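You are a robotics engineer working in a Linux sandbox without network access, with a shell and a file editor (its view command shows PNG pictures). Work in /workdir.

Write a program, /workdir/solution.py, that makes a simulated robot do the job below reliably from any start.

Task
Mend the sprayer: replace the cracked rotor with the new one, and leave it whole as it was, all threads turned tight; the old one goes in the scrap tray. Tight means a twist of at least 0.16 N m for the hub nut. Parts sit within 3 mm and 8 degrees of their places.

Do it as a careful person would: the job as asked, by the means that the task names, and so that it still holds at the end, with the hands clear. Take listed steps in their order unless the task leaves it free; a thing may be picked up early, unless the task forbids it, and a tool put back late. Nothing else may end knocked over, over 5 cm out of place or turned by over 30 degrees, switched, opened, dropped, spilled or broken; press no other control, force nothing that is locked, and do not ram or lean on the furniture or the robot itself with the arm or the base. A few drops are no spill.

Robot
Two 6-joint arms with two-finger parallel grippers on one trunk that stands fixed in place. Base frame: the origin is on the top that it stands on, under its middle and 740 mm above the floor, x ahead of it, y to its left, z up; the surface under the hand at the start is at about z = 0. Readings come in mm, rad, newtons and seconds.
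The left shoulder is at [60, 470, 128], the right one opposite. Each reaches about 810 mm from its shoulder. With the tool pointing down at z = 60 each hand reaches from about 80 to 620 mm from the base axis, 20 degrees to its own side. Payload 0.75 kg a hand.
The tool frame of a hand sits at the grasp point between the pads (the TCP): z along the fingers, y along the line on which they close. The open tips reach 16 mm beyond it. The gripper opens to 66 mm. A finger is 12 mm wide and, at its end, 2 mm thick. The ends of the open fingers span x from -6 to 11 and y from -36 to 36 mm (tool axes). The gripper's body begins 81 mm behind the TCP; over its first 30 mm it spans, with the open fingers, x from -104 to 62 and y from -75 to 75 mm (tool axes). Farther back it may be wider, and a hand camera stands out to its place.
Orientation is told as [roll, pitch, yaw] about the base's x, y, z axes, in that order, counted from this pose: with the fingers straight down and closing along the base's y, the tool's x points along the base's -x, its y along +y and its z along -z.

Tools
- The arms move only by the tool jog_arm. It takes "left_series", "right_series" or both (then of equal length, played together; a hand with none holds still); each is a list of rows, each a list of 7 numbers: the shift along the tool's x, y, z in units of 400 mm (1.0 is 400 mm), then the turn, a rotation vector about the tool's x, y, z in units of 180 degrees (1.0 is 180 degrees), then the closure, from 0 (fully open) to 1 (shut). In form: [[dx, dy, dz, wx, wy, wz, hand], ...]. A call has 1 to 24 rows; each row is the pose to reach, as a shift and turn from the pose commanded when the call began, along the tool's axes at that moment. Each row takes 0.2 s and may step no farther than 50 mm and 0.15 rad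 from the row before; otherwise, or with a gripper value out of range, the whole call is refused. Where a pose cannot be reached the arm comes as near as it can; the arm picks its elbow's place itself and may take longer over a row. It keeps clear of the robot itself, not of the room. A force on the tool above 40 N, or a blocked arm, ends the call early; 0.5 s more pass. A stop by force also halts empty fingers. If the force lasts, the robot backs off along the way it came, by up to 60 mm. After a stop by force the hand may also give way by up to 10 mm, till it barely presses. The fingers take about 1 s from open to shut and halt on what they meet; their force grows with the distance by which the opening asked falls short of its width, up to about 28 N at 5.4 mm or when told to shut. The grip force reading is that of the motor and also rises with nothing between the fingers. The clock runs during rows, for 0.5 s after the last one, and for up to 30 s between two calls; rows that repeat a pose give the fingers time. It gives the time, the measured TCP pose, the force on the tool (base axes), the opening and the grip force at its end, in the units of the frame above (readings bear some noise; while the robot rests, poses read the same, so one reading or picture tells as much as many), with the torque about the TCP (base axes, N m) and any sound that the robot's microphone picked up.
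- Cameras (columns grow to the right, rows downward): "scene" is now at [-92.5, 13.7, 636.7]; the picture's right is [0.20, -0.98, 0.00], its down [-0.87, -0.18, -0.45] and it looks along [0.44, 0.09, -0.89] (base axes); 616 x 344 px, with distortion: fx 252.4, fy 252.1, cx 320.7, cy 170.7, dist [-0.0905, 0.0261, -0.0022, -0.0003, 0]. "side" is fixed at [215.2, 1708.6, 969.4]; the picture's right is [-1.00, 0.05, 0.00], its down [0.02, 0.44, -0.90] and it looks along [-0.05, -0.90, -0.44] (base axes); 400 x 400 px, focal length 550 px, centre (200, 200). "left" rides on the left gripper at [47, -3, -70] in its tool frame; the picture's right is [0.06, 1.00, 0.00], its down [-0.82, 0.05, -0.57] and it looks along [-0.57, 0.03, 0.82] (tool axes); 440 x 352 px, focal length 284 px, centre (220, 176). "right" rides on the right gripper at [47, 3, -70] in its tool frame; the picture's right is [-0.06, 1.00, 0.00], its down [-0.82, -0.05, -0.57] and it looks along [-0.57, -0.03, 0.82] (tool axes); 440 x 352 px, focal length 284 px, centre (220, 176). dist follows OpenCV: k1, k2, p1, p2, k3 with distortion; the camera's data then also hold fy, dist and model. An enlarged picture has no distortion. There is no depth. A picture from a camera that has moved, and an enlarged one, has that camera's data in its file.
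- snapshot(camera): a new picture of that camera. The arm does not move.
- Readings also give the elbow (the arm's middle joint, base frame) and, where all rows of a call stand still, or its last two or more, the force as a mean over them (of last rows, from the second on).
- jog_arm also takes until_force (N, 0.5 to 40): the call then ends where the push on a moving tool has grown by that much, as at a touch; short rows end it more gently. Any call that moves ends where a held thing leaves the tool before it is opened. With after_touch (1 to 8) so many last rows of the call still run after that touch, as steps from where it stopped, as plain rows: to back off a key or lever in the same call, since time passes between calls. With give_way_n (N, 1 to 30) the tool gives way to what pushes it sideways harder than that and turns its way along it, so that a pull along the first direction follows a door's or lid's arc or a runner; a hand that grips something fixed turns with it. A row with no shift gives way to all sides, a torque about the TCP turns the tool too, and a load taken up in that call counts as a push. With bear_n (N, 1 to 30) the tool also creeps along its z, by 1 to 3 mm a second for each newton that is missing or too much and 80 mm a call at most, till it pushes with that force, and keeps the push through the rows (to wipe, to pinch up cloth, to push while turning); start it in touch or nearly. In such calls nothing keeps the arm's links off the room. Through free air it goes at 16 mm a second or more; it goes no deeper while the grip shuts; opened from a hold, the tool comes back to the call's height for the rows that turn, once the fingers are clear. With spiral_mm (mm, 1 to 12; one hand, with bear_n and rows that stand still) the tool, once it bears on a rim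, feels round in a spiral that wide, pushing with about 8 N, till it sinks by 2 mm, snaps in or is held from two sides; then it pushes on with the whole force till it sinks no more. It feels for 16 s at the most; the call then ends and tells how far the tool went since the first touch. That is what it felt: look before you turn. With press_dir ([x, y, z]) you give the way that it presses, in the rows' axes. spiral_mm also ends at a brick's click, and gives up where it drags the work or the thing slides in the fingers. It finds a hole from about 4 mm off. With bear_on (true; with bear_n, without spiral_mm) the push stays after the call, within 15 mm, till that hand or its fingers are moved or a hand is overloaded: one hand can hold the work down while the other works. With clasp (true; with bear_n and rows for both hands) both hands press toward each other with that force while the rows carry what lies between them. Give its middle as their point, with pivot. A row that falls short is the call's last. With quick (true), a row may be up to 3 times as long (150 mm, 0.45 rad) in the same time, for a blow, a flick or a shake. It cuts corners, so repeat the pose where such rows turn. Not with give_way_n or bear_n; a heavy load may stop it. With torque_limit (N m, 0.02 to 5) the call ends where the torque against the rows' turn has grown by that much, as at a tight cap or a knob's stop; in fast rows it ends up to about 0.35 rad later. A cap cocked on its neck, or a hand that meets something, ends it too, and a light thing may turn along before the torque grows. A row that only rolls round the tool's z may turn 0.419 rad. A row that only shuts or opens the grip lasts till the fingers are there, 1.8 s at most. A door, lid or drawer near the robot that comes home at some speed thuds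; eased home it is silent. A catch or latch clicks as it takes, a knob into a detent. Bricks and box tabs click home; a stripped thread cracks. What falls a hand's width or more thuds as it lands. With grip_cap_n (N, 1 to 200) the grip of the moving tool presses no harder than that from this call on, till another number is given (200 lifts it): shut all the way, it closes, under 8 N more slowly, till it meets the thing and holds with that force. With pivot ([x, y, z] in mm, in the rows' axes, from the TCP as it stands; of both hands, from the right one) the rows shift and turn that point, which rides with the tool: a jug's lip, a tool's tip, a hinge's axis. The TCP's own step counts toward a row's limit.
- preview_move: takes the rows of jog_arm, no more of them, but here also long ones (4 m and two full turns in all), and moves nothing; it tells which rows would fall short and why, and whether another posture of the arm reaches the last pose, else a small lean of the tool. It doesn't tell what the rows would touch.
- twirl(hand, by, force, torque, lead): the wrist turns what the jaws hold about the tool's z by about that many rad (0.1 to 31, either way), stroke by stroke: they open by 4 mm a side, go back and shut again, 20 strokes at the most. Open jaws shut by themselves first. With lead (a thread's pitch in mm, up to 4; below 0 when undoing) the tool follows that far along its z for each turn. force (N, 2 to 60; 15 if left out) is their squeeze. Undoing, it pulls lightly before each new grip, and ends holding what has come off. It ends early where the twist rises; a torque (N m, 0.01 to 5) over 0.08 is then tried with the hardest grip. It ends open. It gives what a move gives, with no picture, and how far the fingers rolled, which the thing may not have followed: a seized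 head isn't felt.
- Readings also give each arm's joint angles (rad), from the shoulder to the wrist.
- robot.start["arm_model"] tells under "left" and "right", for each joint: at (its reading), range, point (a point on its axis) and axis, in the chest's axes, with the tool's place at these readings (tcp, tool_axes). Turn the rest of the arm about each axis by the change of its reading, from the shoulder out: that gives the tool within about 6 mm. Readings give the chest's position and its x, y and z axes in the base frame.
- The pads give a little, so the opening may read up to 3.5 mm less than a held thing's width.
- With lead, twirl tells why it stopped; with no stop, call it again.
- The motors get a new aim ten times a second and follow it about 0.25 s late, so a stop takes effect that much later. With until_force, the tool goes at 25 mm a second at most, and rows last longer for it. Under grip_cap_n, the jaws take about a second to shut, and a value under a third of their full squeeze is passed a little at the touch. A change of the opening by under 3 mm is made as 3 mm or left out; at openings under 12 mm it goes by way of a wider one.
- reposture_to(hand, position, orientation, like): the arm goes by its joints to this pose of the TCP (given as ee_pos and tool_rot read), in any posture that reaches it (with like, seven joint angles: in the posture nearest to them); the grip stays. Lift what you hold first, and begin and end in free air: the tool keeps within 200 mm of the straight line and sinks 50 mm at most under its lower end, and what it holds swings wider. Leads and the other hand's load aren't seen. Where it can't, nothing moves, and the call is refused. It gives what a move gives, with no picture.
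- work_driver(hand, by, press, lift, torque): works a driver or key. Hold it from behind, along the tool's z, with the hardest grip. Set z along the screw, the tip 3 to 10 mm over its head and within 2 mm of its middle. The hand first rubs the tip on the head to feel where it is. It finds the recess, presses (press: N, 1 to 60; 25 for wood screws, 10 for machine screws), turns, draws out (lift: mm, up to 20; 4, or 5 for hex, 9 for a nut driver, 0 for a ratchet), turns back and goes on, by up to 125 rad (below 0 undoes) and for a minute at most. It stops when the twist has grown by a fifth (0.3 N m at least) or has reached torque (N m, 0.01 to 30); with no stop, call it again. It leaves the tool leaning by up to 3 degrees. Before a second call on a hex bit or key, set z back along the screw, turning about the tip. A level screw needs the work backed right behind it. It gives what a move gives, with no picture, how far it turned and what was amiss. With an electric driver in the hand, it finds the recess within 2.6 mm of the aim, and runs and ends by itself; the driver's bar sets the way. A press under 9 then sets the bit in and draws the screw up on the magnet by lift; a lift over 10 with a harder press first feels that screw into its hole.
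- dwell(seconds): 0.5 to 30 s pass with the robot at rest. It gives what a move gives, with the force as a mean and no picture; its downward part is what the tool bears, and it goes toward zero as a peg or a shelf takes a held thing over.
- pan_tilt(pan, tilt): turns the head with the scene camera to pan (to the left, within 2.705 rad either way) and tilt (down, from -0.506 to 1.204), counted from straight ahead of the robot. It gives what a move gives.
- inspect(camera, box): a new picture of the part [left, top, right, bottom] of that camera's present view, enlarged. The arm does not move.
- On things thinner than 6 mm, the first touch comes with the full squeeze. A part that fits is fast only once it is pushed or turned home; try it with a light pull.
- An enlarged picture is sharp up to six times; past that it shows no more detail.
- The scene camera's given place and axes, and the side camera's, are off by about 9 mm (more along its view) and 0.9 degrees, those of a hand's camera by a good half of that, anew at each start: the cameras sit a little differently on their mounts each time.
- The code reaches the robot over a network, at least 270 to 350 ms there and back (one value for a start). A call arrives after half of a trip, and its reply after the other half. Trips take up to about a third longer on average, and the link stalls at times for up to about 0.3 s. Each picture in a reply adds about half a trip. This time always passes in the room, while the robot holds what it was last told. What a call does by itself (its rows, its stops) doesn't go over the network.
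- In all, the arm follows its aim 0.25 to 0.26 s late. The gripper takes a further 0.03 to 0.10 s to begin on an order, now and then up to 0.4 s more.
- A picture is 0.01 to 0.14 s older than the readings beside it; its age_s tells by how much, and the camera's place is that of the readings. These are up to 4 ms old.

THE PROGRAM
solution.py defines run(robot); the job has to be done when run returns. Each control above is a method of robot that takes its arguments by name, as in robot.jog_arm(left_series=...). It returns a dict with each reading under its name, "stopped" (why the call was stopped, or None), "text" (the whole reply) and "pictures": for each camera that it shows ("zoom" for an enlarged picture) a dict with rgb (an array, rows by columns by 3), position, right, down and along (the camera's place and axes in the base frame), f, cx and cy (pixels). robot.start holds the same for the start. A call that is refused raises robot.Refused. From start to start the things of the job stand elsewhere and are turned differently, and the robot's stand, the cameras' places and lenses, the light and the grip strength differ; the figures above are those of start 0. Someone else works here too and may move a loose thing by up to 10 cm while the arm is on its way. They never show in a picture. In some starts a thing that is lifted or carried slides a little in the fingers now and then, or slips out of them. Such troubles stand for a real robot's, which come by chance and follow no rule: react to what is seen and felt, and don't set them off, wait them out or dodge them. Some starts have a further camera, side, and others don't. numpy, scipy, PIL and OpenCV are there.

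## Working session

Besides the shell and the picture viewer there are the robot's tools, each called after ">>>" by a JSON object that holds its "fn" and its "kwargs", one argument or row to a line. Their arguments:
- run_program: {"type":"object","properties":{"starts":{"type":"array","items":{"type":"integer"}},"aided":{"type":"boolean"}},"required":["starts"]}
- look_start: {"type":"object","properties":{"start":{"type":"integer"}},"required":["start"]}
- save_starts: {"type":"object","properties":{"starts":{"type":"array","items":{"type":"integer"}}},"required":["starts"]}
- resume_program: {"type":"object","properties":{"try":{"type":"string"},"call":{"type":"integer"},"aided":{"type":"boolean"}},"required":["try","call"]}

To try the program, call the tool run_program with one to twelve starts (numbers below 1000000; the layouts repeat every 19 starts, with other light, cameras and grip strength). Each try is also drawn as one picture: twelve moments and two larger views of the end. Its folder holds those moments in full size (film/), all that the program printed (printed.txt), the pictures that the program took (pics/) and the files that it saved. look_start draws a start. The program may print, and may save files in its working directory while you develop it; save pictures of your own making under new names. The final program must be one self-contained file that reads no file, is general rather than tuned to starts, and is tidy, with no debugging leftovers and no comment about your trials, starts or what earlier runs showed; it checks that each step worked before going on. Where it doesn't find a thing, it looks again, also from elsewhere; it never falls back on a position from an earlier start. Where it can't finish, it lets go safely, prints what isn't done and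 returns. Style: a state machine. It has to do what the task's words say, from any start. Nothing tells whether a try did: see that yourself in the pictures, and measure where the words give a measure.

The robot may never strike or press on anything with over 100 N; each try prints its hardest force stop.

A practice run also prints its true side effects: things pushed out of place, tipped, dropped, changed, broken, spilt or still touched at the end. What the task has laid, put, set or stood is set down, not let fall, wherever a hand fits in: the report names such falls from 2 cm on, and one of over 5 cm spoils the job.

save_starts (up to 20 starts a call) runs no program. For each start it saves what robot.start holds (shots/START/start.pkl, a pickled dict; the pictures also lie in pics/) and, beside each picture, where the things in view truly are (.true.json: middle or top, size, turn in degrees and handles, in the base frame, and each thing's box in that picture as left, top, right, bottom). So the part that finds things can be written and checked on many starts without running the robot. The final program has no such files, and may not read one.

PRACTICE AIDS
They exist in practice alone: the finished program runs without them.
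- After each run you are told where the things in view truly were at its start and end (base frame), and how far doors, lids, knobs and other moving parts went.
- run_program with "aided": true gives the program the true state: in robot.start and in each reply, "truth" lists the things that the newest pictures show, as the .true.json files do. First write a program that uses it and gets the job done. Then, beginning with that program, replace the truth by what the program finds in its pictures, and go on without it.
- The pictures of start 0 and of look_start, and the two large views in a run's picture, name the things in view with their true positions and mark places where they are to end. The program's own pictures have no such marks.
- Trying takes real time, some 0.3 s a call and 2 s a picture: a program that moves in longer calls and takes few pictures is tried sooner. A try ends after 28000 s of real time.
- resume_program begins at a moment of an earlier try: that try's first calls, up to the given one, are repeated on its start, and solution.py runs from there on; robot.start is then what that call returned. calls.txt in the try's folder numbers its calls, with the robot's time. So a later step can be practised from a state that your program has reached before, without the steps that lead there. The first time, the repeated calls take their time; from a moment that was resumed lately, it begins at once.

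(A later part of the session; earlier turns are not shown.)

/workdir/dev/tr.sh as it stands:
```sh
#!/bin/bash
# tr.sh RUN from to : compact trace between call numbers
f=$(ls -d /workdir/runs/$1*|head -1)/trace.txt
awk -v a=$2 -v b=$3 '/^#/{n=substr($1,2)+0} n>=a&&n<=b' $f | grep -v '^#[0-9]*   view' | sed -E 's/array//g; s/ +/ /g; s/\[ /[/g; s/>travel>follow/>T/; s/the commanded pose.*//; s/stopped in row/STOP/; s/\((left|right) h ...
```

```bash
cd /workdir && ls runs; ls runs/015_start0; cat runs/015_start0/printed.txt | tail -20; dev/tr.sh 015 60 200 190 | grep -v "disc v"
```

```text
002_start0
003_start0
004_start0
004_start8
005_start0
006_start0
007_start0
008_start0
009_start0
010_start12
010_start17
010_start2
010_start5
010_start7
010_start8
011_start0
012_start0
013_start0
014_start0
015_start0
calls.txt
film
film.png
log.pkl
pics
printed.txt
solution.py
trace.txt
tighten_nut: the nut is not seen on the stud
tighten_nut: the nut is not seen on the stud
Giving up: the nut is not seen on the stud. Not done: tighten the hub nut.
#60 108s l unscrew_nut>grip_nut>roll n13 | [202.7 51.9 138.7] h138 t(-0.2 -0.5) f[0.8 -2.6 -0.9] mz0.04 o56.3 q7 -2.59 
#61 110s l unscrew_nut>close_on>grip n2 | [203.3 52.9 138.9] h138 t(-0.4 -0.7) f[-0.3 -0.7 -0.2] mz0.05 o37.4 q7 -2.59
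#62 114s l unscrew_nut>roll n17 bear_,press | [204.2 52.9 140.4] h75 t(0.5 -0.6) f[0.2 0.8 -1.9] mz-0.06 o37.4 q7 2.60 
#63 116s l unscrew_nut>release>grip n2 | [203.5 52.2 140.5] h76 t(0.4 -0.5) f[0.8 -2.8 1. ] mz-0.06 o56.3 q7 2.61
 fit v19 hub nut [203.4 51.2 114. ] h80 t(-0.2 0.0) fill 0.99 spill 0.01 seen 1.00 TRUE [198.0, 50.0, 128.0] y20.0 t0
#65 120s l unscrew_nut>grip_nut>roll n14 | [203.1 52.3 141.1] h137 t(-0.2 -0.5) f[1.8 -3.9 0.1] mz-0.02 o56.3 q7 -2.60 
#66 121s l unscrew_nut>settle>toward n1 | [203.9 50.9 140.4] h137 t(-0.1 -0.1) f[0.2 -4. 0.7] mz0.00 o56.3 q7 -2.60
#67 122s l unscrew_nut>settle>toward n1 | [203.8 50.6 140.2] h137 t(-0.1 -0.1) f[0.9 -4.5 1.3] mz0.02 o56.3 q7 -2.60
#68 123s l unscrew_nut>settle>toward n1 | [203.3 50.9 138.5] h137 t(-0.1 0.0) f[1.8 -5.1 1.2] mz0.01 o56.3 q7 -2.60
#69 124s l unscrew_nut>close_on>grip n2 | [204.6 51.7 137.4] h137 t(-0.1 0.0) f[2.3 -3.9 1.9] mz0.01 o37.4 q7 -2.60
#70 129s l unscrew_nut>roll n17 bear_,press | [203.6 51.3 138.6] h75 t(-0.0 0.0) f[2.1 -5.2 -1.6] mz-0.06 o37.4 q7 2.59 
#71 130s l unscrew_nut>release>grip n2 | [203.5 51.3 138.6] h75 t(0.0 0.0) f[1.6 -4.2 0.4] mz-0.01 o56.3 q7 2.60
 fit v20 hub nut [203.4 51.3 115.2] h74 t(-0.2 -0.0) fill 0.99 spill 0.00 seen 1.00 TRUE [198.0, 50.0, 129.0] y-46.0 t0
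#73 134s l unscrew_nut>grip_nut>roll n13 | [203.9 51.5 138.6] h138 t(-0.1 0.2) f[0.7 -4.4 0.3] mz0.01 o56.3 q7 -2.59 
#74 136s l unscrew_nut>close_on>grip n2 | [204.6 51.8 138.4] h138 t(0.0 0.2) f[1.8 -4.5 1.5] mz-0.03 o37.4 q7 -2.60
#75 140s l unscrew_nut>roll n17 bear_,press | [203.7 51.8 140. ] h75 t(-0.1 0.1) f[1.6 -4. -10. ] mz-0.05 o37.4 q7 2.60 
#76 142s l unscrew_nut>release>grip n2 | [203.7 53.4 140.1] h76 t(0.0 -0.3) f[0.3 -1.3 -2.1] mz-0.01 o56.3 q7 2.61
 fit v21 hub nut [203.4 51.3 116.5] h70 t(-0.0 0.0) fill 0.99 spill 0.01 seen 1.00 TRUE [198.0, 50.0, 130.0] y-110.0 t0
#78 146s l unscrew_nut>grip_nut>roll n14 | [203. 53.6 141.7] h137 t(-0.2 -0.4) f[1.3 -0.3 -0.7] mz-0.04 o56.3 q7 -2.60 
#79 147s l unscrew_nut>settle>toward n1 | [204.1 51.7 141.7] h137 t(0.1 0.3) f[0.1 -0.9 0.4] mz0.04 o56.3 q7 -2.60
#80 148s l unscrew_nut>close_on>grip n2 | [204.5 52.1 141.8] h137 t(0.1 0.3) f[0.7 -0.2 0. ] mz0.05 o37.7 q7 -2.60
#81 153s l unscrew_nut>roll n17 bear_,press | [203.5 51.7 143.1] h75 t(-0.1 0.3) f[0.3 -1.4 -6.7] mz-0.03 o37.7 q7 2.59 
#82 156s l unscrew_nut>pull n10 bear_,press | [203.5 51.7 143.1] h75 t(-0.1 0.1) f[0.8 -0.4 -6.7] mz0.03 o37.7 q7 2.60 
#83 157s l unscrew_nut>release>grip n2 | [203.2 51.7 143.5] h75 t(-0.1 0.3) f[0.4 0.6 -1.5] mz0.00 o56.5 q7 2.60
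 fit v22 hub nut [203.4 51.3 117.7] h67 t(-0.1 -0.0) fill 0.99 spill 0.01 seen 1.00 TRUE [198.0, 50.0, 132.0] y-173.0 t0
#85 161s l unscrew_nut>grip_nut>roll n13 | [202.1 52. 145.7] h138 t(0.0 0.0) f[-0.8 1.9 -1.7] mz0.02 o56.5 q7 -2.59 
#86 162s l unscrew_nut>settle>toward n1 | [202.3 51.2 145.8] h137 t(0.1 0.2) f[-0.9 2. -1.2] mz-0.02 o56.5 q7 -2.60
#87 163s l unscrew_nut>settle>toward n1 | [204.2 49.5 146.1] h137 t(0.4 0.7) f[0.4 -1.5 0.7] mz-0.02 o56.5 q7 -2.60
#88 164s l unscrew_nut>settle>toward n1 | [204.2 49.6 146. ] h138 t(0.4 0.7) f[0.9 -0.8 1.3] mz0.00 o56.5 q7 -2.60
#89 165s l unscrew_nut>settle>toward n1 | [204. 50.2 144.9] h138 t(0.3 0.5) f[0.1 -0.5 1.3] mz0.03 o56.5 q7 -2.60
#90 166s l unscrew_nut>settle>toward n1 | [203.3 52.4 142. ] h138 t(0.0 0.1) f[0.2 0.8 1.4] mz0.04 o56.5 q7 -2.60
#91 168s l unscrew_nut>close_on>grip n2 | [202.5 53.1 139.9] h138 t(-0.2 -0.4) f[-1.5 0.4 3.5] mz-0.07 o37.4 q7 -2.60
#92 172s l unscrew_nut>roll n17 bear_,press | [203.6 54.6 150.8] h75 t(0.9 -1.4) f[-0.9 2.3 -2.7] mz0.04 o37.4 q7 2.60 
#93 173s l unscrew_nut>lift>toward n2 | [203.8 54.7 158.2] h75 t(1.0 -1.6) f[-0.6 0.3 -3.3] mz0.00 o37.4 q7 2.60 
 fit v23 hub nut [203.1 53. 136.3] h65 t(1.4 -2.2) fill 0.99 spill 0.17 seen 0.93 hold [2.3 0.4 21.9] TRUE [198.0, 51.0, 150.0] y125.0 t3
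#95 179s l park_nut>park>T n16 | [346.8 409.9 159.5] h76 t(0.9 -0.0) f[1.4 0.2 0.4] mz0.00 o37.4 q7 1.58 
#96 180s l park_nut>park>T n3 | [348. 407. 96.] h90 t(-0.5 2.4) f[0.6 0.1 1.6] mz-0.04 o37.4 q7 1.78 
#97 183s l park_nut>set_down>toward n5 until | [353. 412.3 48.8] h90 t(0.1 1.3) f[1.2 0.2 2.8] mz0.03 o37.4 q7 1.79
 fit v24 hub nut [352.5 410. 26.1] h80 t(0.2 0.2) fill 0.98 spill 0.00 seen 0.94 hold [1.8 0.5 22.7] TRUE [346.0, 409.0, 42.0] y140.0 t0
#99 185s l park_nut>set_down>toward n4 until | [348.3 413. 34.5] h90 t(0.0 1.2) f[0.4 0. 1.5] mz-0.01 o37.4 q7 1.79
#100 186s l park_nut>touch_down>toward n4 until | [350.3 412.3 28.7] h90 t(-0.1 1.2) f[1.2 0.1 2. ] mz0.06 o37.4 q7 1.79
#101 188s l park_nut>touch_down>toward n4 until | [350.6 412.5 22.5] h90 t(-0.3 1.1) f[0.9 -0.8 1.3] mz0.04 o37.4 q7 1.79
#102 190s l park_nut>touch_down>toward n2 until | [350.8 412.2 20.6] h90 t(-0.3 1.1) f[0.7 0.7 1. ] mz0.00 o37.4 q7 1.79 STOP 2 the force on the tool changed by as much
#103 191s l park_nut>touch_down>toward n2 until | [350. 412.4 20.7] h90 t(-0.1 1.0) f[-0.2 0.3 5.3] mz0.02 o37.4 q7 1.78
#104 192s l park_nut>release>grip n2 | [349.7 412.6 19.6] h90 t(0.1 1.0) f[0.1 -0.1 1.2] mz-0.02 o66.1 q7 1.78
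#105 195s l park_nut>park>set_down n7 | [345.5 413.5 75.6] h90 t(1.7 0.8) f[0. 0.1 -2.9] mz0.00 o66.1 q7 1.79 
 fit v25 hub nut [349.8 409.9 -1.3] h79 t(0.1 0.1) fill 0.95 spill 0.00 seen 1.00 TRUE [344.0, 409.0, 14.0] y139.0 t0
#107 196s l park_ring>release>grip n2 | [346.1 413.3 76.4] h90 t(1.7 0.8) f[0.5 0.3 -2.8] mz0.02 o66.1 q7 1.79
#108 198s l park_ring>approach>T n2 | [344.6 413.6 123.5] h90 t(1.7 0.8) f[0.5 0.2 -2.8] mz0.04 o66.1 q7 1.79
#109 200s l park_ring>approach>T n4 | [277.9 366.1 129.2] h90 t(0.5 0.9) f[2.6 -1.6 0. ] mz0.00 o66.1 q7 2.04
#110 205s l park_ring>approach>T n22 | [275.4 366.5 146.3] h-56 t(0.9 0.4) f[-0.5 0.6 -3.1] mz-0.04 o66.1 q7 -0.46
#111 207s l park_ring>approach>T n5 | [274. 367.7 151.5] h-90 t(0.3 0.5) f[0.1 -0.9 -2.9] mz-0.03 o66.1 q7 -1.05
#112 211s l park_ring>approach>T n14 | [204.3 51.9 152.8] h-90 t(1.1 0.4) f[-2.3 5. -1.4] mz-0.04 o66.1 q7 -0.27
 fit v26 thrust ring [203.3 51.1 96.6] h-90 t(0.1 0.1) fill 0.98 spill 0.01 seen 0.70 TRUE [198.0, 50.0, 103.0] y-90.0 t0
#114 212s l park_ring>approach>toward n2 until | [203.2 44.1 146.7] h-90 t(0.5 -0.4) f[-0.2 -2. 2.1] mz-0.04 o66.1 q7 -0.28
#115 214s l park_ring>settle>toward n1 | [203.5 47. 142.3] h-90 t(0.4 0.1) f[0.2 -1.6 2.1] mz0.01 o66.1 q7 -0.28
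 fit v27 thrust ring [203.4 51.1 96.6] h-90 t(0.1 0.0) fill 0.98 spill 0.00 seen 0.71 TRUE [198.0, 50.0, 103.0] y-90.0 t0
#117 216s l park_ring>approach>toward n5 until | [202.9 48.6 118.9] h-90 t(-0.0 0.1) f[0.5 -0.5 2.7] mz-0.01 o66.1 q7 -0.29
#118 217s l park_ring>settle>toward n1 | [203. 47.2 115.8] h-90 t(-0.2 0.0) f[1. -0.9 1.4] mz0.00 o66.1 q7 -0.29
 fit v28 thrust ring [203.4 51.1 96.7] h-90 t(0.3 0.2) fill 0.99 spill 0.01 seen 0.67 TRUE [198.0, 50.0, 103.0] y-90.0 t0
#120 220s l park_ring>close_on>grip n2 | [203.1 47.3 114.6] h-90 t(-0.4 -0.2) f[-0.7 0.5 4.6] mz0.02 o40.9 q7 -0.29
#121 222s l park_ring>lift>toward n5 | [202.6 48.8 124.8] h-90 t(-0.8 0.9) f[0.1 -1.1 -1.6] mz-0.03 o40.9 q7 -0.29
#122 223s l park_ring>lift>toward n5 | [203.2 48.3 140.1] h-90 t(-0.5 0.6) f[-0.6 -0.9 -3.2] mz0.01 o40.9 q7 -0.29
#123 225s l park_ring>lift>toward n3 | [202.8 48. 154.9] h-90 t(-0.5 -0.2) f[0.2 0.2 -2.9] mz-0.01 o40.9 q7 -0.29
 fit v29 thrust ring [202.7 51.8 137.2] h-90 t(-0.1 0.2) fill 0.97 spill 0.02 seen 0.92 hold [3.9 0.2 17.9] TRUE [197.0, 51.0, 143.0] y-90.0 t0
#125 230s l park_ring>park>T n16 | [279.9 424.5 157.8] h-90 t(-0.0 -2.2) f[3.7 -0.5 -0.3] mz-0.01 o40.9 q7 -1.37 
#126 231s l park_ring>park>T n3 | [280.3 423. 93.7] h-90 t(0.3 -2.4) f[0.7 0.1 1.7] mz-0.01 o40.9 q7 -1.38 
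#127 233s l park_ring>park>T n7 | [438.7 440.3 88.1] h-90 t(-0.4 -2.5) f[-3.5 0.3 -1.2] mz0.03 o40.9 q7 -1.50 
#128 236s l park_ring>set_down>toward n5 until | [444.2 446.3 52.9] h-90 t(0.1 -1.1) f[1.9 0.3 1.9] mz0.02 o40.9 q7 -1.48
 fit v30 thrust ring [444.4 449.7 34.6] h-90 t(0.5 -1.1) fill 0.93 spill 0.00 seen 0.92 hold [3.7 0.3 18.2] TRUE [439.0, 448.0, 40.0] y-90.0 t1
#130 238s l park_ring>set_down>toward n6 until | [439.7 444.9 27.1] h-90 t(-0.4 0.3) f[0.8 0.3 1.5] mz-0.01 o40.9 q7 -1.46
#131 240s l park_ring>touch_down>toward n4 until | [440.5 445.1 19.4] h-90 t(-0.5 0.2) f[1.2 0.1 2.6] mz-0.02 o40.9 q7 -1.46
#132 241s l park_ring>touch_down>toward n2 until | [440.3 445.7 17.8] h-90 t(-0.4 -0.2) f[0.1 -0.9 8.8] mz-0.02 o40.9 q7 -1.47
#133 243s l park_ring>touch_down>toward n2 until | [440.4 445.8 17.8] h-90 t(-0.4 -0.2) f[-2.3 -0.8 12.9] mz-0.01 o40.9 q7 -1.47
#134 244s l park_ring>release>grip n2 | [434.1 445.6 17.1] h-90 t(-1.4 -0.2) f[-15.4 -0.4 22.3] mz0.07 o62.6 q7 -1.46
#135 246s l park_ring>park>set_down n7 | [432.3 447.9 66.4] h-89 t(-2.5 -0.1) f[0.6 -0.2 -3.9] mz0.05 o65.8 q7 -1.46 
 fit v31 thrust ring [440.6 449.4 -0.6] h-90 t(0.0 -0.2) fill 0.96 spill 0.02 seen 1.00 TRUE [435.0, 448.0, 6.0] y-90.0 t0
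#137 248s l scrap_old_rotor>withdraw>T n1 | [432.1 447.9 91.1] h-89 t(-2.5 -0.1) f[0.2 -1.5 -3.5] mz0.04 o65.8 q7 -1.46 
#138 252s l scrap_old_rotor>withdraw>T n14 | [217.3 340.4 325.3] h-90 t(1.3 17.6) f[-1.2 1.7 -3.3] mz-0.04 o65.8 q7 -0.73 
#139 254s r scrap_old_rotor>find>T n5 | [187. -276.1 243. ] h90 t(-0.1 23.0) f[-0.2 0.2 2.4] mz-0.01 o66.1 q7 -0.52 
 fit v32 scrap tray [193.1 -267.5 -6.1] h169 t(0.1 -0.1) fill 1.00 spill 0.04 seen 0.76 TRUE [185.0, -268.0, 18.0] y-11.0 t0
#141 256s r scrap_old_rotor>release>grip n2 | [186.8 -276.1 242.5] h90 t(-0.0 23.1) f[0.5 -0.8 1.4] mz0.00 o66.1 q7 -0.52
#142 260s r scrap_old_rotor>approach>T n14 | [207.7 54.4 148.9] h90 t(-0.3 0.7) f[-2.6 -7.9 -2.7] mz0.01 o66.1 q7 -0.32
 fit v33 cracked rotor [203.2 51.3 75.1] h-90 t(0.1 0.1) fill 0.97 spill 0.00 seen 0.51 TRUE [198.0, 50.0, 86.0] y-90.0 t0
#144 262s r scrap_old_rotor>approach>toward n5 until | [201.5 56.4 107.6] h90 t(0.4 1.7) f[3.3 9.2 1.7] mz-0.01 o66.1 q7 -0.32
#145 264s r scrap_old_rotor>settle>toward n2 | [200.4 56.2 119.1] h90 t(0.3 0.3) f[2.8 9.2 1.4] mz0.00 o66.1 q7 -0.32
#146 265s r scrap_old_rotor>settle>toward n1 | [202.2 54.5 120.7] h90 t(0.3 0.2) f[2.7 8.9 0.6] mz-0.06 o66.1 q7 -0.33
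 fit v34 cracked rotor [203.1 51.3 75. ] h-90 t(0.1 0.2) fill 0.97 spill 0.00 seen 0.52 TRUE [198.0, 50.0, 86.0] y-90.0 t0
#148 267s r scrap_old_rotor>approach>toward n4 until | [202.3 54. 99.8] h91 t(-0.1 -0.5) f[1.5 7.1 1. ] mz-0.01 o66.1 q7 -0.33
#149 268s r scrap_old_rotor>settle>toward n1 | [203. 53.9 99.7] h90 t(-0.1 -0.5) f[0. -1.8 -1.6] mz0.00 o66.1 q7 -0.33
#150 269s r scrap_old_rotor>settle>toward n1 | [203.3 54.1 101.9] h90 t(-0.2 -0.6) f[-1.4 -5. -0.7] mz-0.02 o66.1 q7 -0.32
#151 270s r scrap_old_rotor>settle>toward n1 | [204.3 54.3 99.2] h90 t(-0.3 -0.3) f[-1.6 -4.4 -1.5] mz-0.01 o66.1 q7 -0.32
#152 271s r scrap_old_rotor>settle>toward n1 | [204.4 54.4 98.9] h90 t(-0.3 -0.3) f[-0.6 -1.9 1. ] mz-0.04 o66.1 q7 -0.32
#153 272s r scrap_old_rotor>settle>toward n1 | [203.7 53.8 95.4] h90 t(-0.0 0.3) f[-2.4 -5.8 -0.4] mz-0.02 o66.1 q7 -0.32
 fit v35 cracked rotor [203.1 51.3 74.8] h-90 t(-0.0 0.1) fill 0.97 spill 0.00 seen 0.51 TRUE [198.0, 50.0, 86.0] y-90.0 t0
#155 275s r scrap_old_rotor>close_on>grip n2 | [203.8 54. 94.9] h90 t(0.1 0.3) f[-0.6 -3.1 1.2] mz-0.02 o51.0 q7 -0.32
#156 277s r scrap_old_rotor>lift>toward n4 | [203.8 53.4 110.4] h90 t(0.1 0.7) f[-0.8 -5.5 -1.9] mz-0.02 o51.0 q7 -0.32
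#157 278s r scrap_old_rotor>lift>toward n5 | [203.9 55.2 132.3] h90 t(0.1 0.0) f[-2. -6.7 -3.2] mz0.01 o51.0 q7 -0.32
#158 280s r scrap_old_rotor>lift>toward n5 | [203.5 54. 153.5] h90 t(0.1 -0.1) f[-2.3 -7. -3.5] mz-0.02 o51.0 q7 -0.32
 fit v36 cracked rotor [203.6 51.6 133.6] h-90 t(-0.0 0.3) fill 0.97 spill 0.00 seen 0.60 hold [2.4 -0.4 20.3] TRUE [198.0, 50.0, 145.0] y-90.0 t0
#160 284s r scrap_old_rotor>T n11 | [198. -194.9 152.7] h90 t(0.2 0.2) f[1.8 3.5 0.5] mz-0.01 o51.0 q7 -0.52 
#161 287s r scrap_old_rotor>T n12 | [199.4 -195.9 97.1] h168 t(-0.6 -0.0) f[1.3 0. 0.6] mz-0.05 o51.0 q7 -1.90 
#162 289s r scrap_old_rotor>T n3 | [191.4 -265. 93.3] h169 t(-0.1 -0.0) f[1. 2.7 -0.5] mz-0.02 o51.0 q7 -2.00 
 fit v37 cracked rotor [193.8 -266.6 72.8] h-11 t(-0.0 0.5) fill 0.68 spill 0.00 seen 0.60 hold [2.7 1.2 20.4] TRUE [189.0, -267.0, 83.0] y-12.0 t0
 fit v37 cracked rotor [193.8 -266.6 72.8] h-11 t(-0.0 0.4) fill 0.68 spill 0.00 seen 0.60 hold [2.7 1.2 20.4] TRUE [189.0, -267.0, 83.0] y-12.0 t0
 fit v37 cracked rotor [193.8 -266.6 72.8] h-11 t(0.0 0.4) fill 0.68 spill 0.00 seen 0.60 hold [2.7 1.2 20.5] TRUE [189.0, -267.0, 83.0] y-12.0 t0
 fit v37 scrap tray [186.8 -267.8 -0.8] h169 t(0.3 -0.0) fill 0.97 spill 0.05 seen 0.19 TRUE [185.0, -268.0, 18.0] y-11.0 t0
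#164 293s r scrap_old_rotor>set_down>toward n5 until | [183.6 -267.7 57.6] h169 t(-0.6 0.1) f[0.7 0.6 0.7] mz0.04 o51.0 q7 -1.99 
 fit v38 cracked rotor [186.7 -268.8 37.7] h-11 t(0.9 0.2) fill 0.72 spill 0.00 seen 0.60 hold [3.2 0.8 19.9] TRUE [182.0, -270.0, 48.0] y-11.0 t1
 fit v38 cracked rotor [186.7 -268.8 37.7] h-11 t(0.9 0.2) fill 0.72 spill 0.00 seen 0.60 hold [3.2 0.8 19.9] TRUE [182.0, -270.0, 48.0] y-11.0 t1
 fit v38 cracked rotor [187.4 -269.7 35.6] h-10 t(-0.3 -3.8) fill 0.74 spill 0.01 seen 0.59 hold [4.1 1.5 22. ] TRUE [182.0, -270.0, 48.0] y-11.0 t1
#166 296s r scrap_old_rotor>set_down>toward n5 until | [183.8 -267.5 32.2] h169 t(-0.3 0.0) f[0.5 1.4 0.9] mz0.04 o51.0 q7 -1.99 
#167 297s r scrap_old_rotor>touch_down>toward n4 until | [183.6 -267.8 25.6] h169 t(-0.0 -0.1) f[0.4 0.5 0.1] mz0.02 o51.0 q7 -1.99
#168 299s r scrap_old_rotor>touch_down>toward n2 until | [183.7 -267.8 25. ] h169 t(-0.0 0.2) f[0.6 -0.3 5. ] mz-0.02 o51.0 q7 -1.98 STOP 2 the force on the tool changed by as muc
#169 300s r scrap_old_rotor>release>grip n2 | [183.7 -267.8 25. ] h169 t(-0.0 0.2) f[0.1 1. 0. ] mz0.01 o66.1 q7 -1.98
#170 303s r scrap_old_rotor>set_down n7 | [183.6 -271.1 85.2] h169 t(1.0 -0.1) f[0.8 0.3 -3.4] mz0.04 o66.1 q7 -1.98 
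 fit v39 cracked rotor [186.9 -269.1 4.3] h-11 t(-0.1 0.2) fill 0.61 spill 0.00 seen 0.58 TRUE [182.0, -270.0, 15.0] y-11.0 t0
#172 307s r scrap_old_rotor>find>T n15 | [185.4 -267.1 241.9] h91 t(-0.5 22.5) f[-2.7 -2.3 -2.2] mz0.04 o66.1 q7 -0.51
 fit v40 cracked rotor [187.3 -267.7 2.9] h-11 t(0.1 -0.1) fill 0.99 spill 0.00 seen 0.87 TRUE [182.0, -270.0, 15.0] y-11.0 t0
#174 310s r scrap_old_rotor>withdraw>T n5 | [220.5 -339.3 322.9] h89 t(0.4 17.6) f[-0.4 0.1 -2.4] mz0.04 o66.1 q7 -0.84 
#175 311s l fit_new_rotor>release>grip n2 | [216.8 339.5 327.5] h-90 t(1.5 17.6) f[-0.1 0.2 -0.3] mz-0.04 o65.8 q7 -0.73
#176 314s l fit_new_rotor>approach>T n6 | [209.8 317.6 196.5] h-115 t(-0.1 11.7) f[2.3 -2.9 1.2] mz-0.04 o65.8 q7 -0.99
#177 316s l fit_new_rotor>approach>T n5 | [208.5 316.6 88.5] h-115 t(0.3 11.1) f[-0.4 -0.4 2. ] mz0.02 o65.8 q7 -0.93
 fit v41 new rotor [210.2 320.3 0.7] h64 t(-0.1 0.0) fill 0.95 spill 0.00 seen 0.63 TRUE [204.0, 319.0, 11.0] y64.0 t0
#179 319s l fit_new_rotor>approach>toward n7 until | [208.5 314.1 47.2] h-116 t(0.5 11.3) f[0.3 -0.5 1.5] mz0.06 o65.8 q7 -0.88
#180 320s l fit_new_rotor>settle>toward n1 | [208.1 315.5 45.6] h-116 t(0.1 11.6) f[1.4 -0.6 1.2] mz0.02 o65.8 q7 -0.88
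 fit v42 new rotor [210.5 320.1 0.6] h64 t(0.1 0.1) fill 0.94 spill 0.00 seen 0.65 TRUE [204.0, 319.0, 11.0] y64.0 t0
#182 322s l fit_new_rotor>approach>toward n4 until | [208.3 315.4 23.7] h-116 t(-0.2 11.5) f[-0.4 -0.8 1.6] mz0.06 o65.8 q7 -0.86
#183 323s l fit_new_rotor>settle>toward n1 | [208. 315.9 21.2] h-116 t(-0.1 11.5) f[-0.2 -0.1 1.9] mz0.07 o65.8 q7 -0.85
 fit v43 new rotor [210.4 320.1 0.5] h65 t(0.3 -0.1) fill 0.92 spill 0.00 seen 0.62 TRUE [204.0, 319.0, 11.0] y64.0 t0
#185 326s l fit_new_rotor>close_on>grip n2 | [208.2 316.3 20.2] h-116 t(-0.2 11.5) f[2.2 -1.3 4.9] mz0.02 o51.0 q7 -0.85
#186 328s l fit_new_rotor>lift>toward n5 | [204.7 321.2 34.8] h-115 t(-1.1 12.0) f[-0.3 -1.1 -4. ] mz-0.04 o51.0 q7 -0.88
#187 330s l fit_new_rotor>lift>toward n5 | [209.3 317.5 55.1] h-116 t(-0.3 11.7) f[-0.2 0.2 -4.1] mz-0.06 o51.0 q7 -0.90
#188 331s l fit_new_rotor>lift>toward n4 | [208.4 317.9 72.3] h-115 t(-0.0 11.3) f[-0.3 -0.1 -4.4] mz-0.02 o51.0 q7 -0.92
 fit v44 new rotor [211. 321.4 52.1] h65 t(0.0 0.1) fill 0.90 spill 0.00 seen 0.59 hold [0.2 0.8 20.6] TRUE [205.0, 321.0, 63.0] y65.0 t0
#190 334s l fit_new_rotor>insert>T n5 | [207.7 319.4 193.5] h-115 t(-0.1 11.3) f[0.1 -0.9 -2.9] mz0.00 o51.0 q7 -1.00
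#191 337s l fit_new_rotor>insert>T n11 | [202.3 46.7 196.9] h-90 t(0.7 11.5) f[-1.8 5.3 -3.6] mz-0.04 o51.0 q7 -0.27
#192 339s l fit_new_rotor>insert>T n2 | [203.6 42.8 163. ] h-90 t(0.8 11.0) f[0.1 -1.1 1. ] mz-0.01 o51.0 q7 -0.26
 fit v45 new rotor [204.2 47.2 142.5] h90 t(-1.1 0.7) fill 0.91 spill 0.10 seen 0.59 hold [0.3 0.4 21. ] TRUE [199.0, 46.0, 153.0] y90.0 t1
#194 341s l fit_new_rotor>settle>toward n1 | [201.2 45.9 152.5] h-90 t(0.2 11.4) f[0.7 -2. 0.9] mz0.01 o51.0 q7 -0.26
#195 342s l fit_new_rotor>settle>toward n1 | [203.2 46.7 152.2] h-90 t(-0.1 11.3) f[0.4 -0.8 1.2] mz-0.01 o51.0 q7 -0.26
 fit v46 new rotor [203.4 50.9 132. ] h90 t(0.0 0.2) fill 0.88 spill 0.15 seen 0.59 hold [0.2 0.2 20.4] TRUE [198.0, 50.0, 143.0] y90.0 t0
#197 344s l fit_new_rotor>settle>toward n2 | [203.1 47.4 138.5] h-90 t(-0.3 11.4) f[-0.2 -0.4 0.6] mz-0.04 o51.0 q7 -0.26
#198 344s l fit_new_rotor>settle>toward n1 | [203.2 46.9 133.3] h-90 t(-0.3 11.4) f[-0.1 0.2 1. ] mz-0.02 o51.0 q7 -0.26
 fit v47 new rotor [203.3 51.2 113. ] h90 t(0.6 -0.4) fill 0.85 spill 0.22 seen 0.59 hold [0.3 0.3 21. ] TRUE [198.0, 50.0, 124.0] y90.0 t0
 fit v47 new rotor [203.3 51.1 113. ] h90 t(0.6 -0.4) fill 0.85 spill 0.20 seen 0.59 hold [0.3 0.3 21. ] TRUE [198.0, 50.0, 124.0] y90.0 t0
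#200 347s l fit_new_rotor>touch_down>toward n4 until | [203.9 47.1 124.7] h-90 t(0.0 11.6) f[0.4 -2.2 0.1] mz-0.01 o51.0 q7 -0.26
```

View /workdir/start0/pics/000_scene.png

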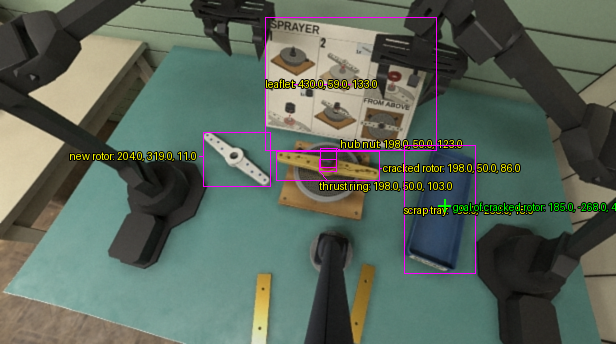

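```bash
cd /workdir && ls v dev; ls runs/002_start0/pics runs/003_start0/pics | head -60; cat dev/show.py dev/multi.py; cat shots/0/pics/*scene.true.json 2>/dev/null | head -80
```

```text
dev:
d1.py
d10.py
d11.py
d2.py
d3.py
d4.py
d5.py
d6.py
d7.py
d7b.py
d8.py
d9.py
disc.py
e1.py
e2.py
e3.py
e4.py
e5.py
e6.py
e7.py
e8.py
e9.py
ed.py
kin.py
layouts.py
lib0.py
lib1.py
map.py
mos.py
multi.py
refit.py
show.py
t0.py
t1.py
tr.sh

v:
P.npy
Q.npy
a.png
b.png
fits.pkl
m0.png
m1.png
m2.png
m3.png
views.pkl
runs/002_start0/pics:
000_left.json
000_left.png
000_right.json
000_right.png
000_scene.json
000_scene.png
000_side.json
000_side.png
001_zoom.json
001_zoom.png
002_zoom.json
002_zoom.png
003_zoom.json
003_zoom.png
004_zoom.json
004_zoom.png
005_zoom.json
005_zoom.png
006_zoom.json
006_zoom.png
007_zoom.json
007_zoom.png
008_zoom.json
008_zoom.png
012_left.json
012_left.png

runs/003_start0/pics:
000_left.json
000_left.png
000_right.json
000_right.png
000_scene.json
000_scene.png
000_side.json
000_side.png
004_left.json
004_left.png
006_left.json
006_left.png
007_zoom.json
007_zoom.png
009_left.json
009_left.png
012_left.json
012_left.png
017_left.json
017_left.png
019_left.json
019_left.png
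022_left.json
022_left.png
025_left.json
025_left.png
028_left.json
028_left.png
031_left.json
031_left.png
034_left.json
"""show.py RUN ids... [-m colour] : views with fitted silhouettes"""
import sys,pickle,glob
exec(''.join(open('/workdir/src/p%d.py'%i).read() for i in (1,2,3,4)))
sys.path.insert(0,'/workdir/dev'); from mos import mosaic
np.set_printoptions(suppress=True,linewidth=200,precision=2)
PARTS={p.name:p for p in (NUT,RING,OLD,NEW,TRAY)}
class FakeArm:
    def mount_of(s,v): return v.mount
def load(run):
    d=glob.glob('/workdir/runs/%s*'%run)[0]
    L=pickle.load(open(d+'/log.pkl','rb')); V=[]
    for e in L['views']:
        v=View.__new__(View); v.__dict__.update(e); v.camera=Pose(*e['cam']); v.mount=Pose(*e['mount']); v.tool=Pose(*e['tool']); v.size=np.array(v.rgb.shape[1::-1])
        v.arm=FakeArm(); v.arm.balance=e['balance']; v.arm.pose=v.tool; V.append(v)
    return L,V
def draw(v,fits,colour=None):
    im=v.rgb[:,:,::-1].copy(); yy,xx=np.mgrid[:352,:440]; px=np.c_[xx.ravel(),yy.ravel()]
    if colour: m=v.mask(colour); im[m]=im[m]//2+np.array([127,0,127],np.uint8)
    cont=lambda m,c: cv2.drawContours(im,cv2.findContours(m.astype(np.uint8),cv2.RETR_LIST,cv2.CHAIN_APPROX_NONE)[0],-1,c,1)
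    cont(~v.clear(),(255,128,0))
    for part,pose in fits: cont((outside(v,px,part,pose)<0).reshape(352,440),(0,255,0))
    return im
if __name__=='__main__':
    a=sys.argv[2:]; colour=None
    if '-m' in a: i=a.index('-m'); colour=a[i+1]; del a[i:i+2]
    L,V=load(sys.argv[1]); ids=[]
    for t in a: ids+= list(range(int(t.split('-')[0]),int(t.split('-')[1])+1)) if '-' in t else [int(t)]
    ids=[i for i in ids if i<len(V)]
    ims=[draw(V[i],[(PARTS[f[0]],Pose(f[3],f[4])) for f in {f[0]:f for f in V[i].fits}.values()],colour) for i in ids]
    n=len(ids); mosaic(ims,ids,'/workdir/v/a.png',cols=min(n,3) if n<=9 else 4,size=None if n<=6 else (330,264))
"""multi.py run:id:colour ... : masks and fits"""
import sys
args=sys.argv[1:]
exec(open('/workdir/dev/show.py').read().split("if __name__")[0])
ims=[];C={}
for a in args:
    r,i,c=(a.split(':')+[None])[:3]
    if r not in C: C[r]=load(r)[1]
    v=C[r][int(i)]
    ims.append(v.rgb[:,:,::-1] if c=='raw' else draw(v,[(PARTS[f[0]],Pose(f[3],f[4])) for f in {f[0]:f for f in v.fits}.values()],c))
n=len(ims); mosaic(ims,args,'/workdir/v/a.png',cols=min(n,3) if n<=9 else 4,size=None if n<=9 else (330,264))
{"time_s": 0.0, "things": [{"name": "new rotor", "centre": [204.0, 319.0, 11.0], "size": [260.0, 52.0, 22.0], "yaw": 64.0, "tilt": 0, "foot_top_z": [0.0, 22.0], "box": [203, 132, 270, 186]}, {"name": "thrust ring", "centre": [198.0, 50.0, 103.0], "size": [42.0, 42.0, 11.0], "yaw": -90.0, "tilt": 0, "foot_top_z": [97.0, 108.0], "box": [319, 159, 336, 171]}, {"name": "hub nut", "centre": [198.0, 50.0, 123.0], "size": [39.0, 39.0, 28.0], "yaw": -90.0, "tilt": 0, "foot_top_z": [109.0, 137.0], "box": [320, 148, 336, 167]}, {"name": "cracked rotor", "centre": [198.0, 50.0, 86.0], "size": [260.0, 52.0, 22.0], "yaw": -90.0, "tilt":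 0, "foot_top_z": [75.0, 97.0], "box": [276, 151, 379, 180]}, {"name": "wash scrap tray", "top": [185.0, -268.0, 4.0], "size": [324.0, 114.0], "yaw": -11.0}, {"name": "leaflet", "centre": [430.0, 59.0, 133.0], "size": [420.0, 193.0, 265.0], "yaw": -90.0, "tilt": 0, "foot_top_z": [0.0, 265.0], "box": [265, 17, 436, 150]}, {"name": "scrap tray", "centre": [185.0, -268.0, 18.0], "size": [330.0, 120.0, 35.0], "yaw": -11.0, "tilt": 0, "foot_top_z": [0.0, 35.0], "box": [404, 145, 475, 273]}]}
```

```bash
cd /workdir && python3 -c "
import cv2,numpy as np
ims=[cv2.imread('runs/002_start0/pics/%03d_zoom.png'%i) for i in range(1,9)]
print([i.shape for i in ims])
ims=[cv2.resize(i,(616,344)) for i in ims]
cv2.imwrite('v/a.png',np.vstack([np.hstack(ims[i:i+2]) for i in (0,2,4,6)]))
"
```

```text
[(346, 616, 3), (346, 616, 3), (346, 616, 3), (352, 440, 3), (352, 440, 3), (352, 440, 3), (352, 440, 3), (400, 400, 3)]
```

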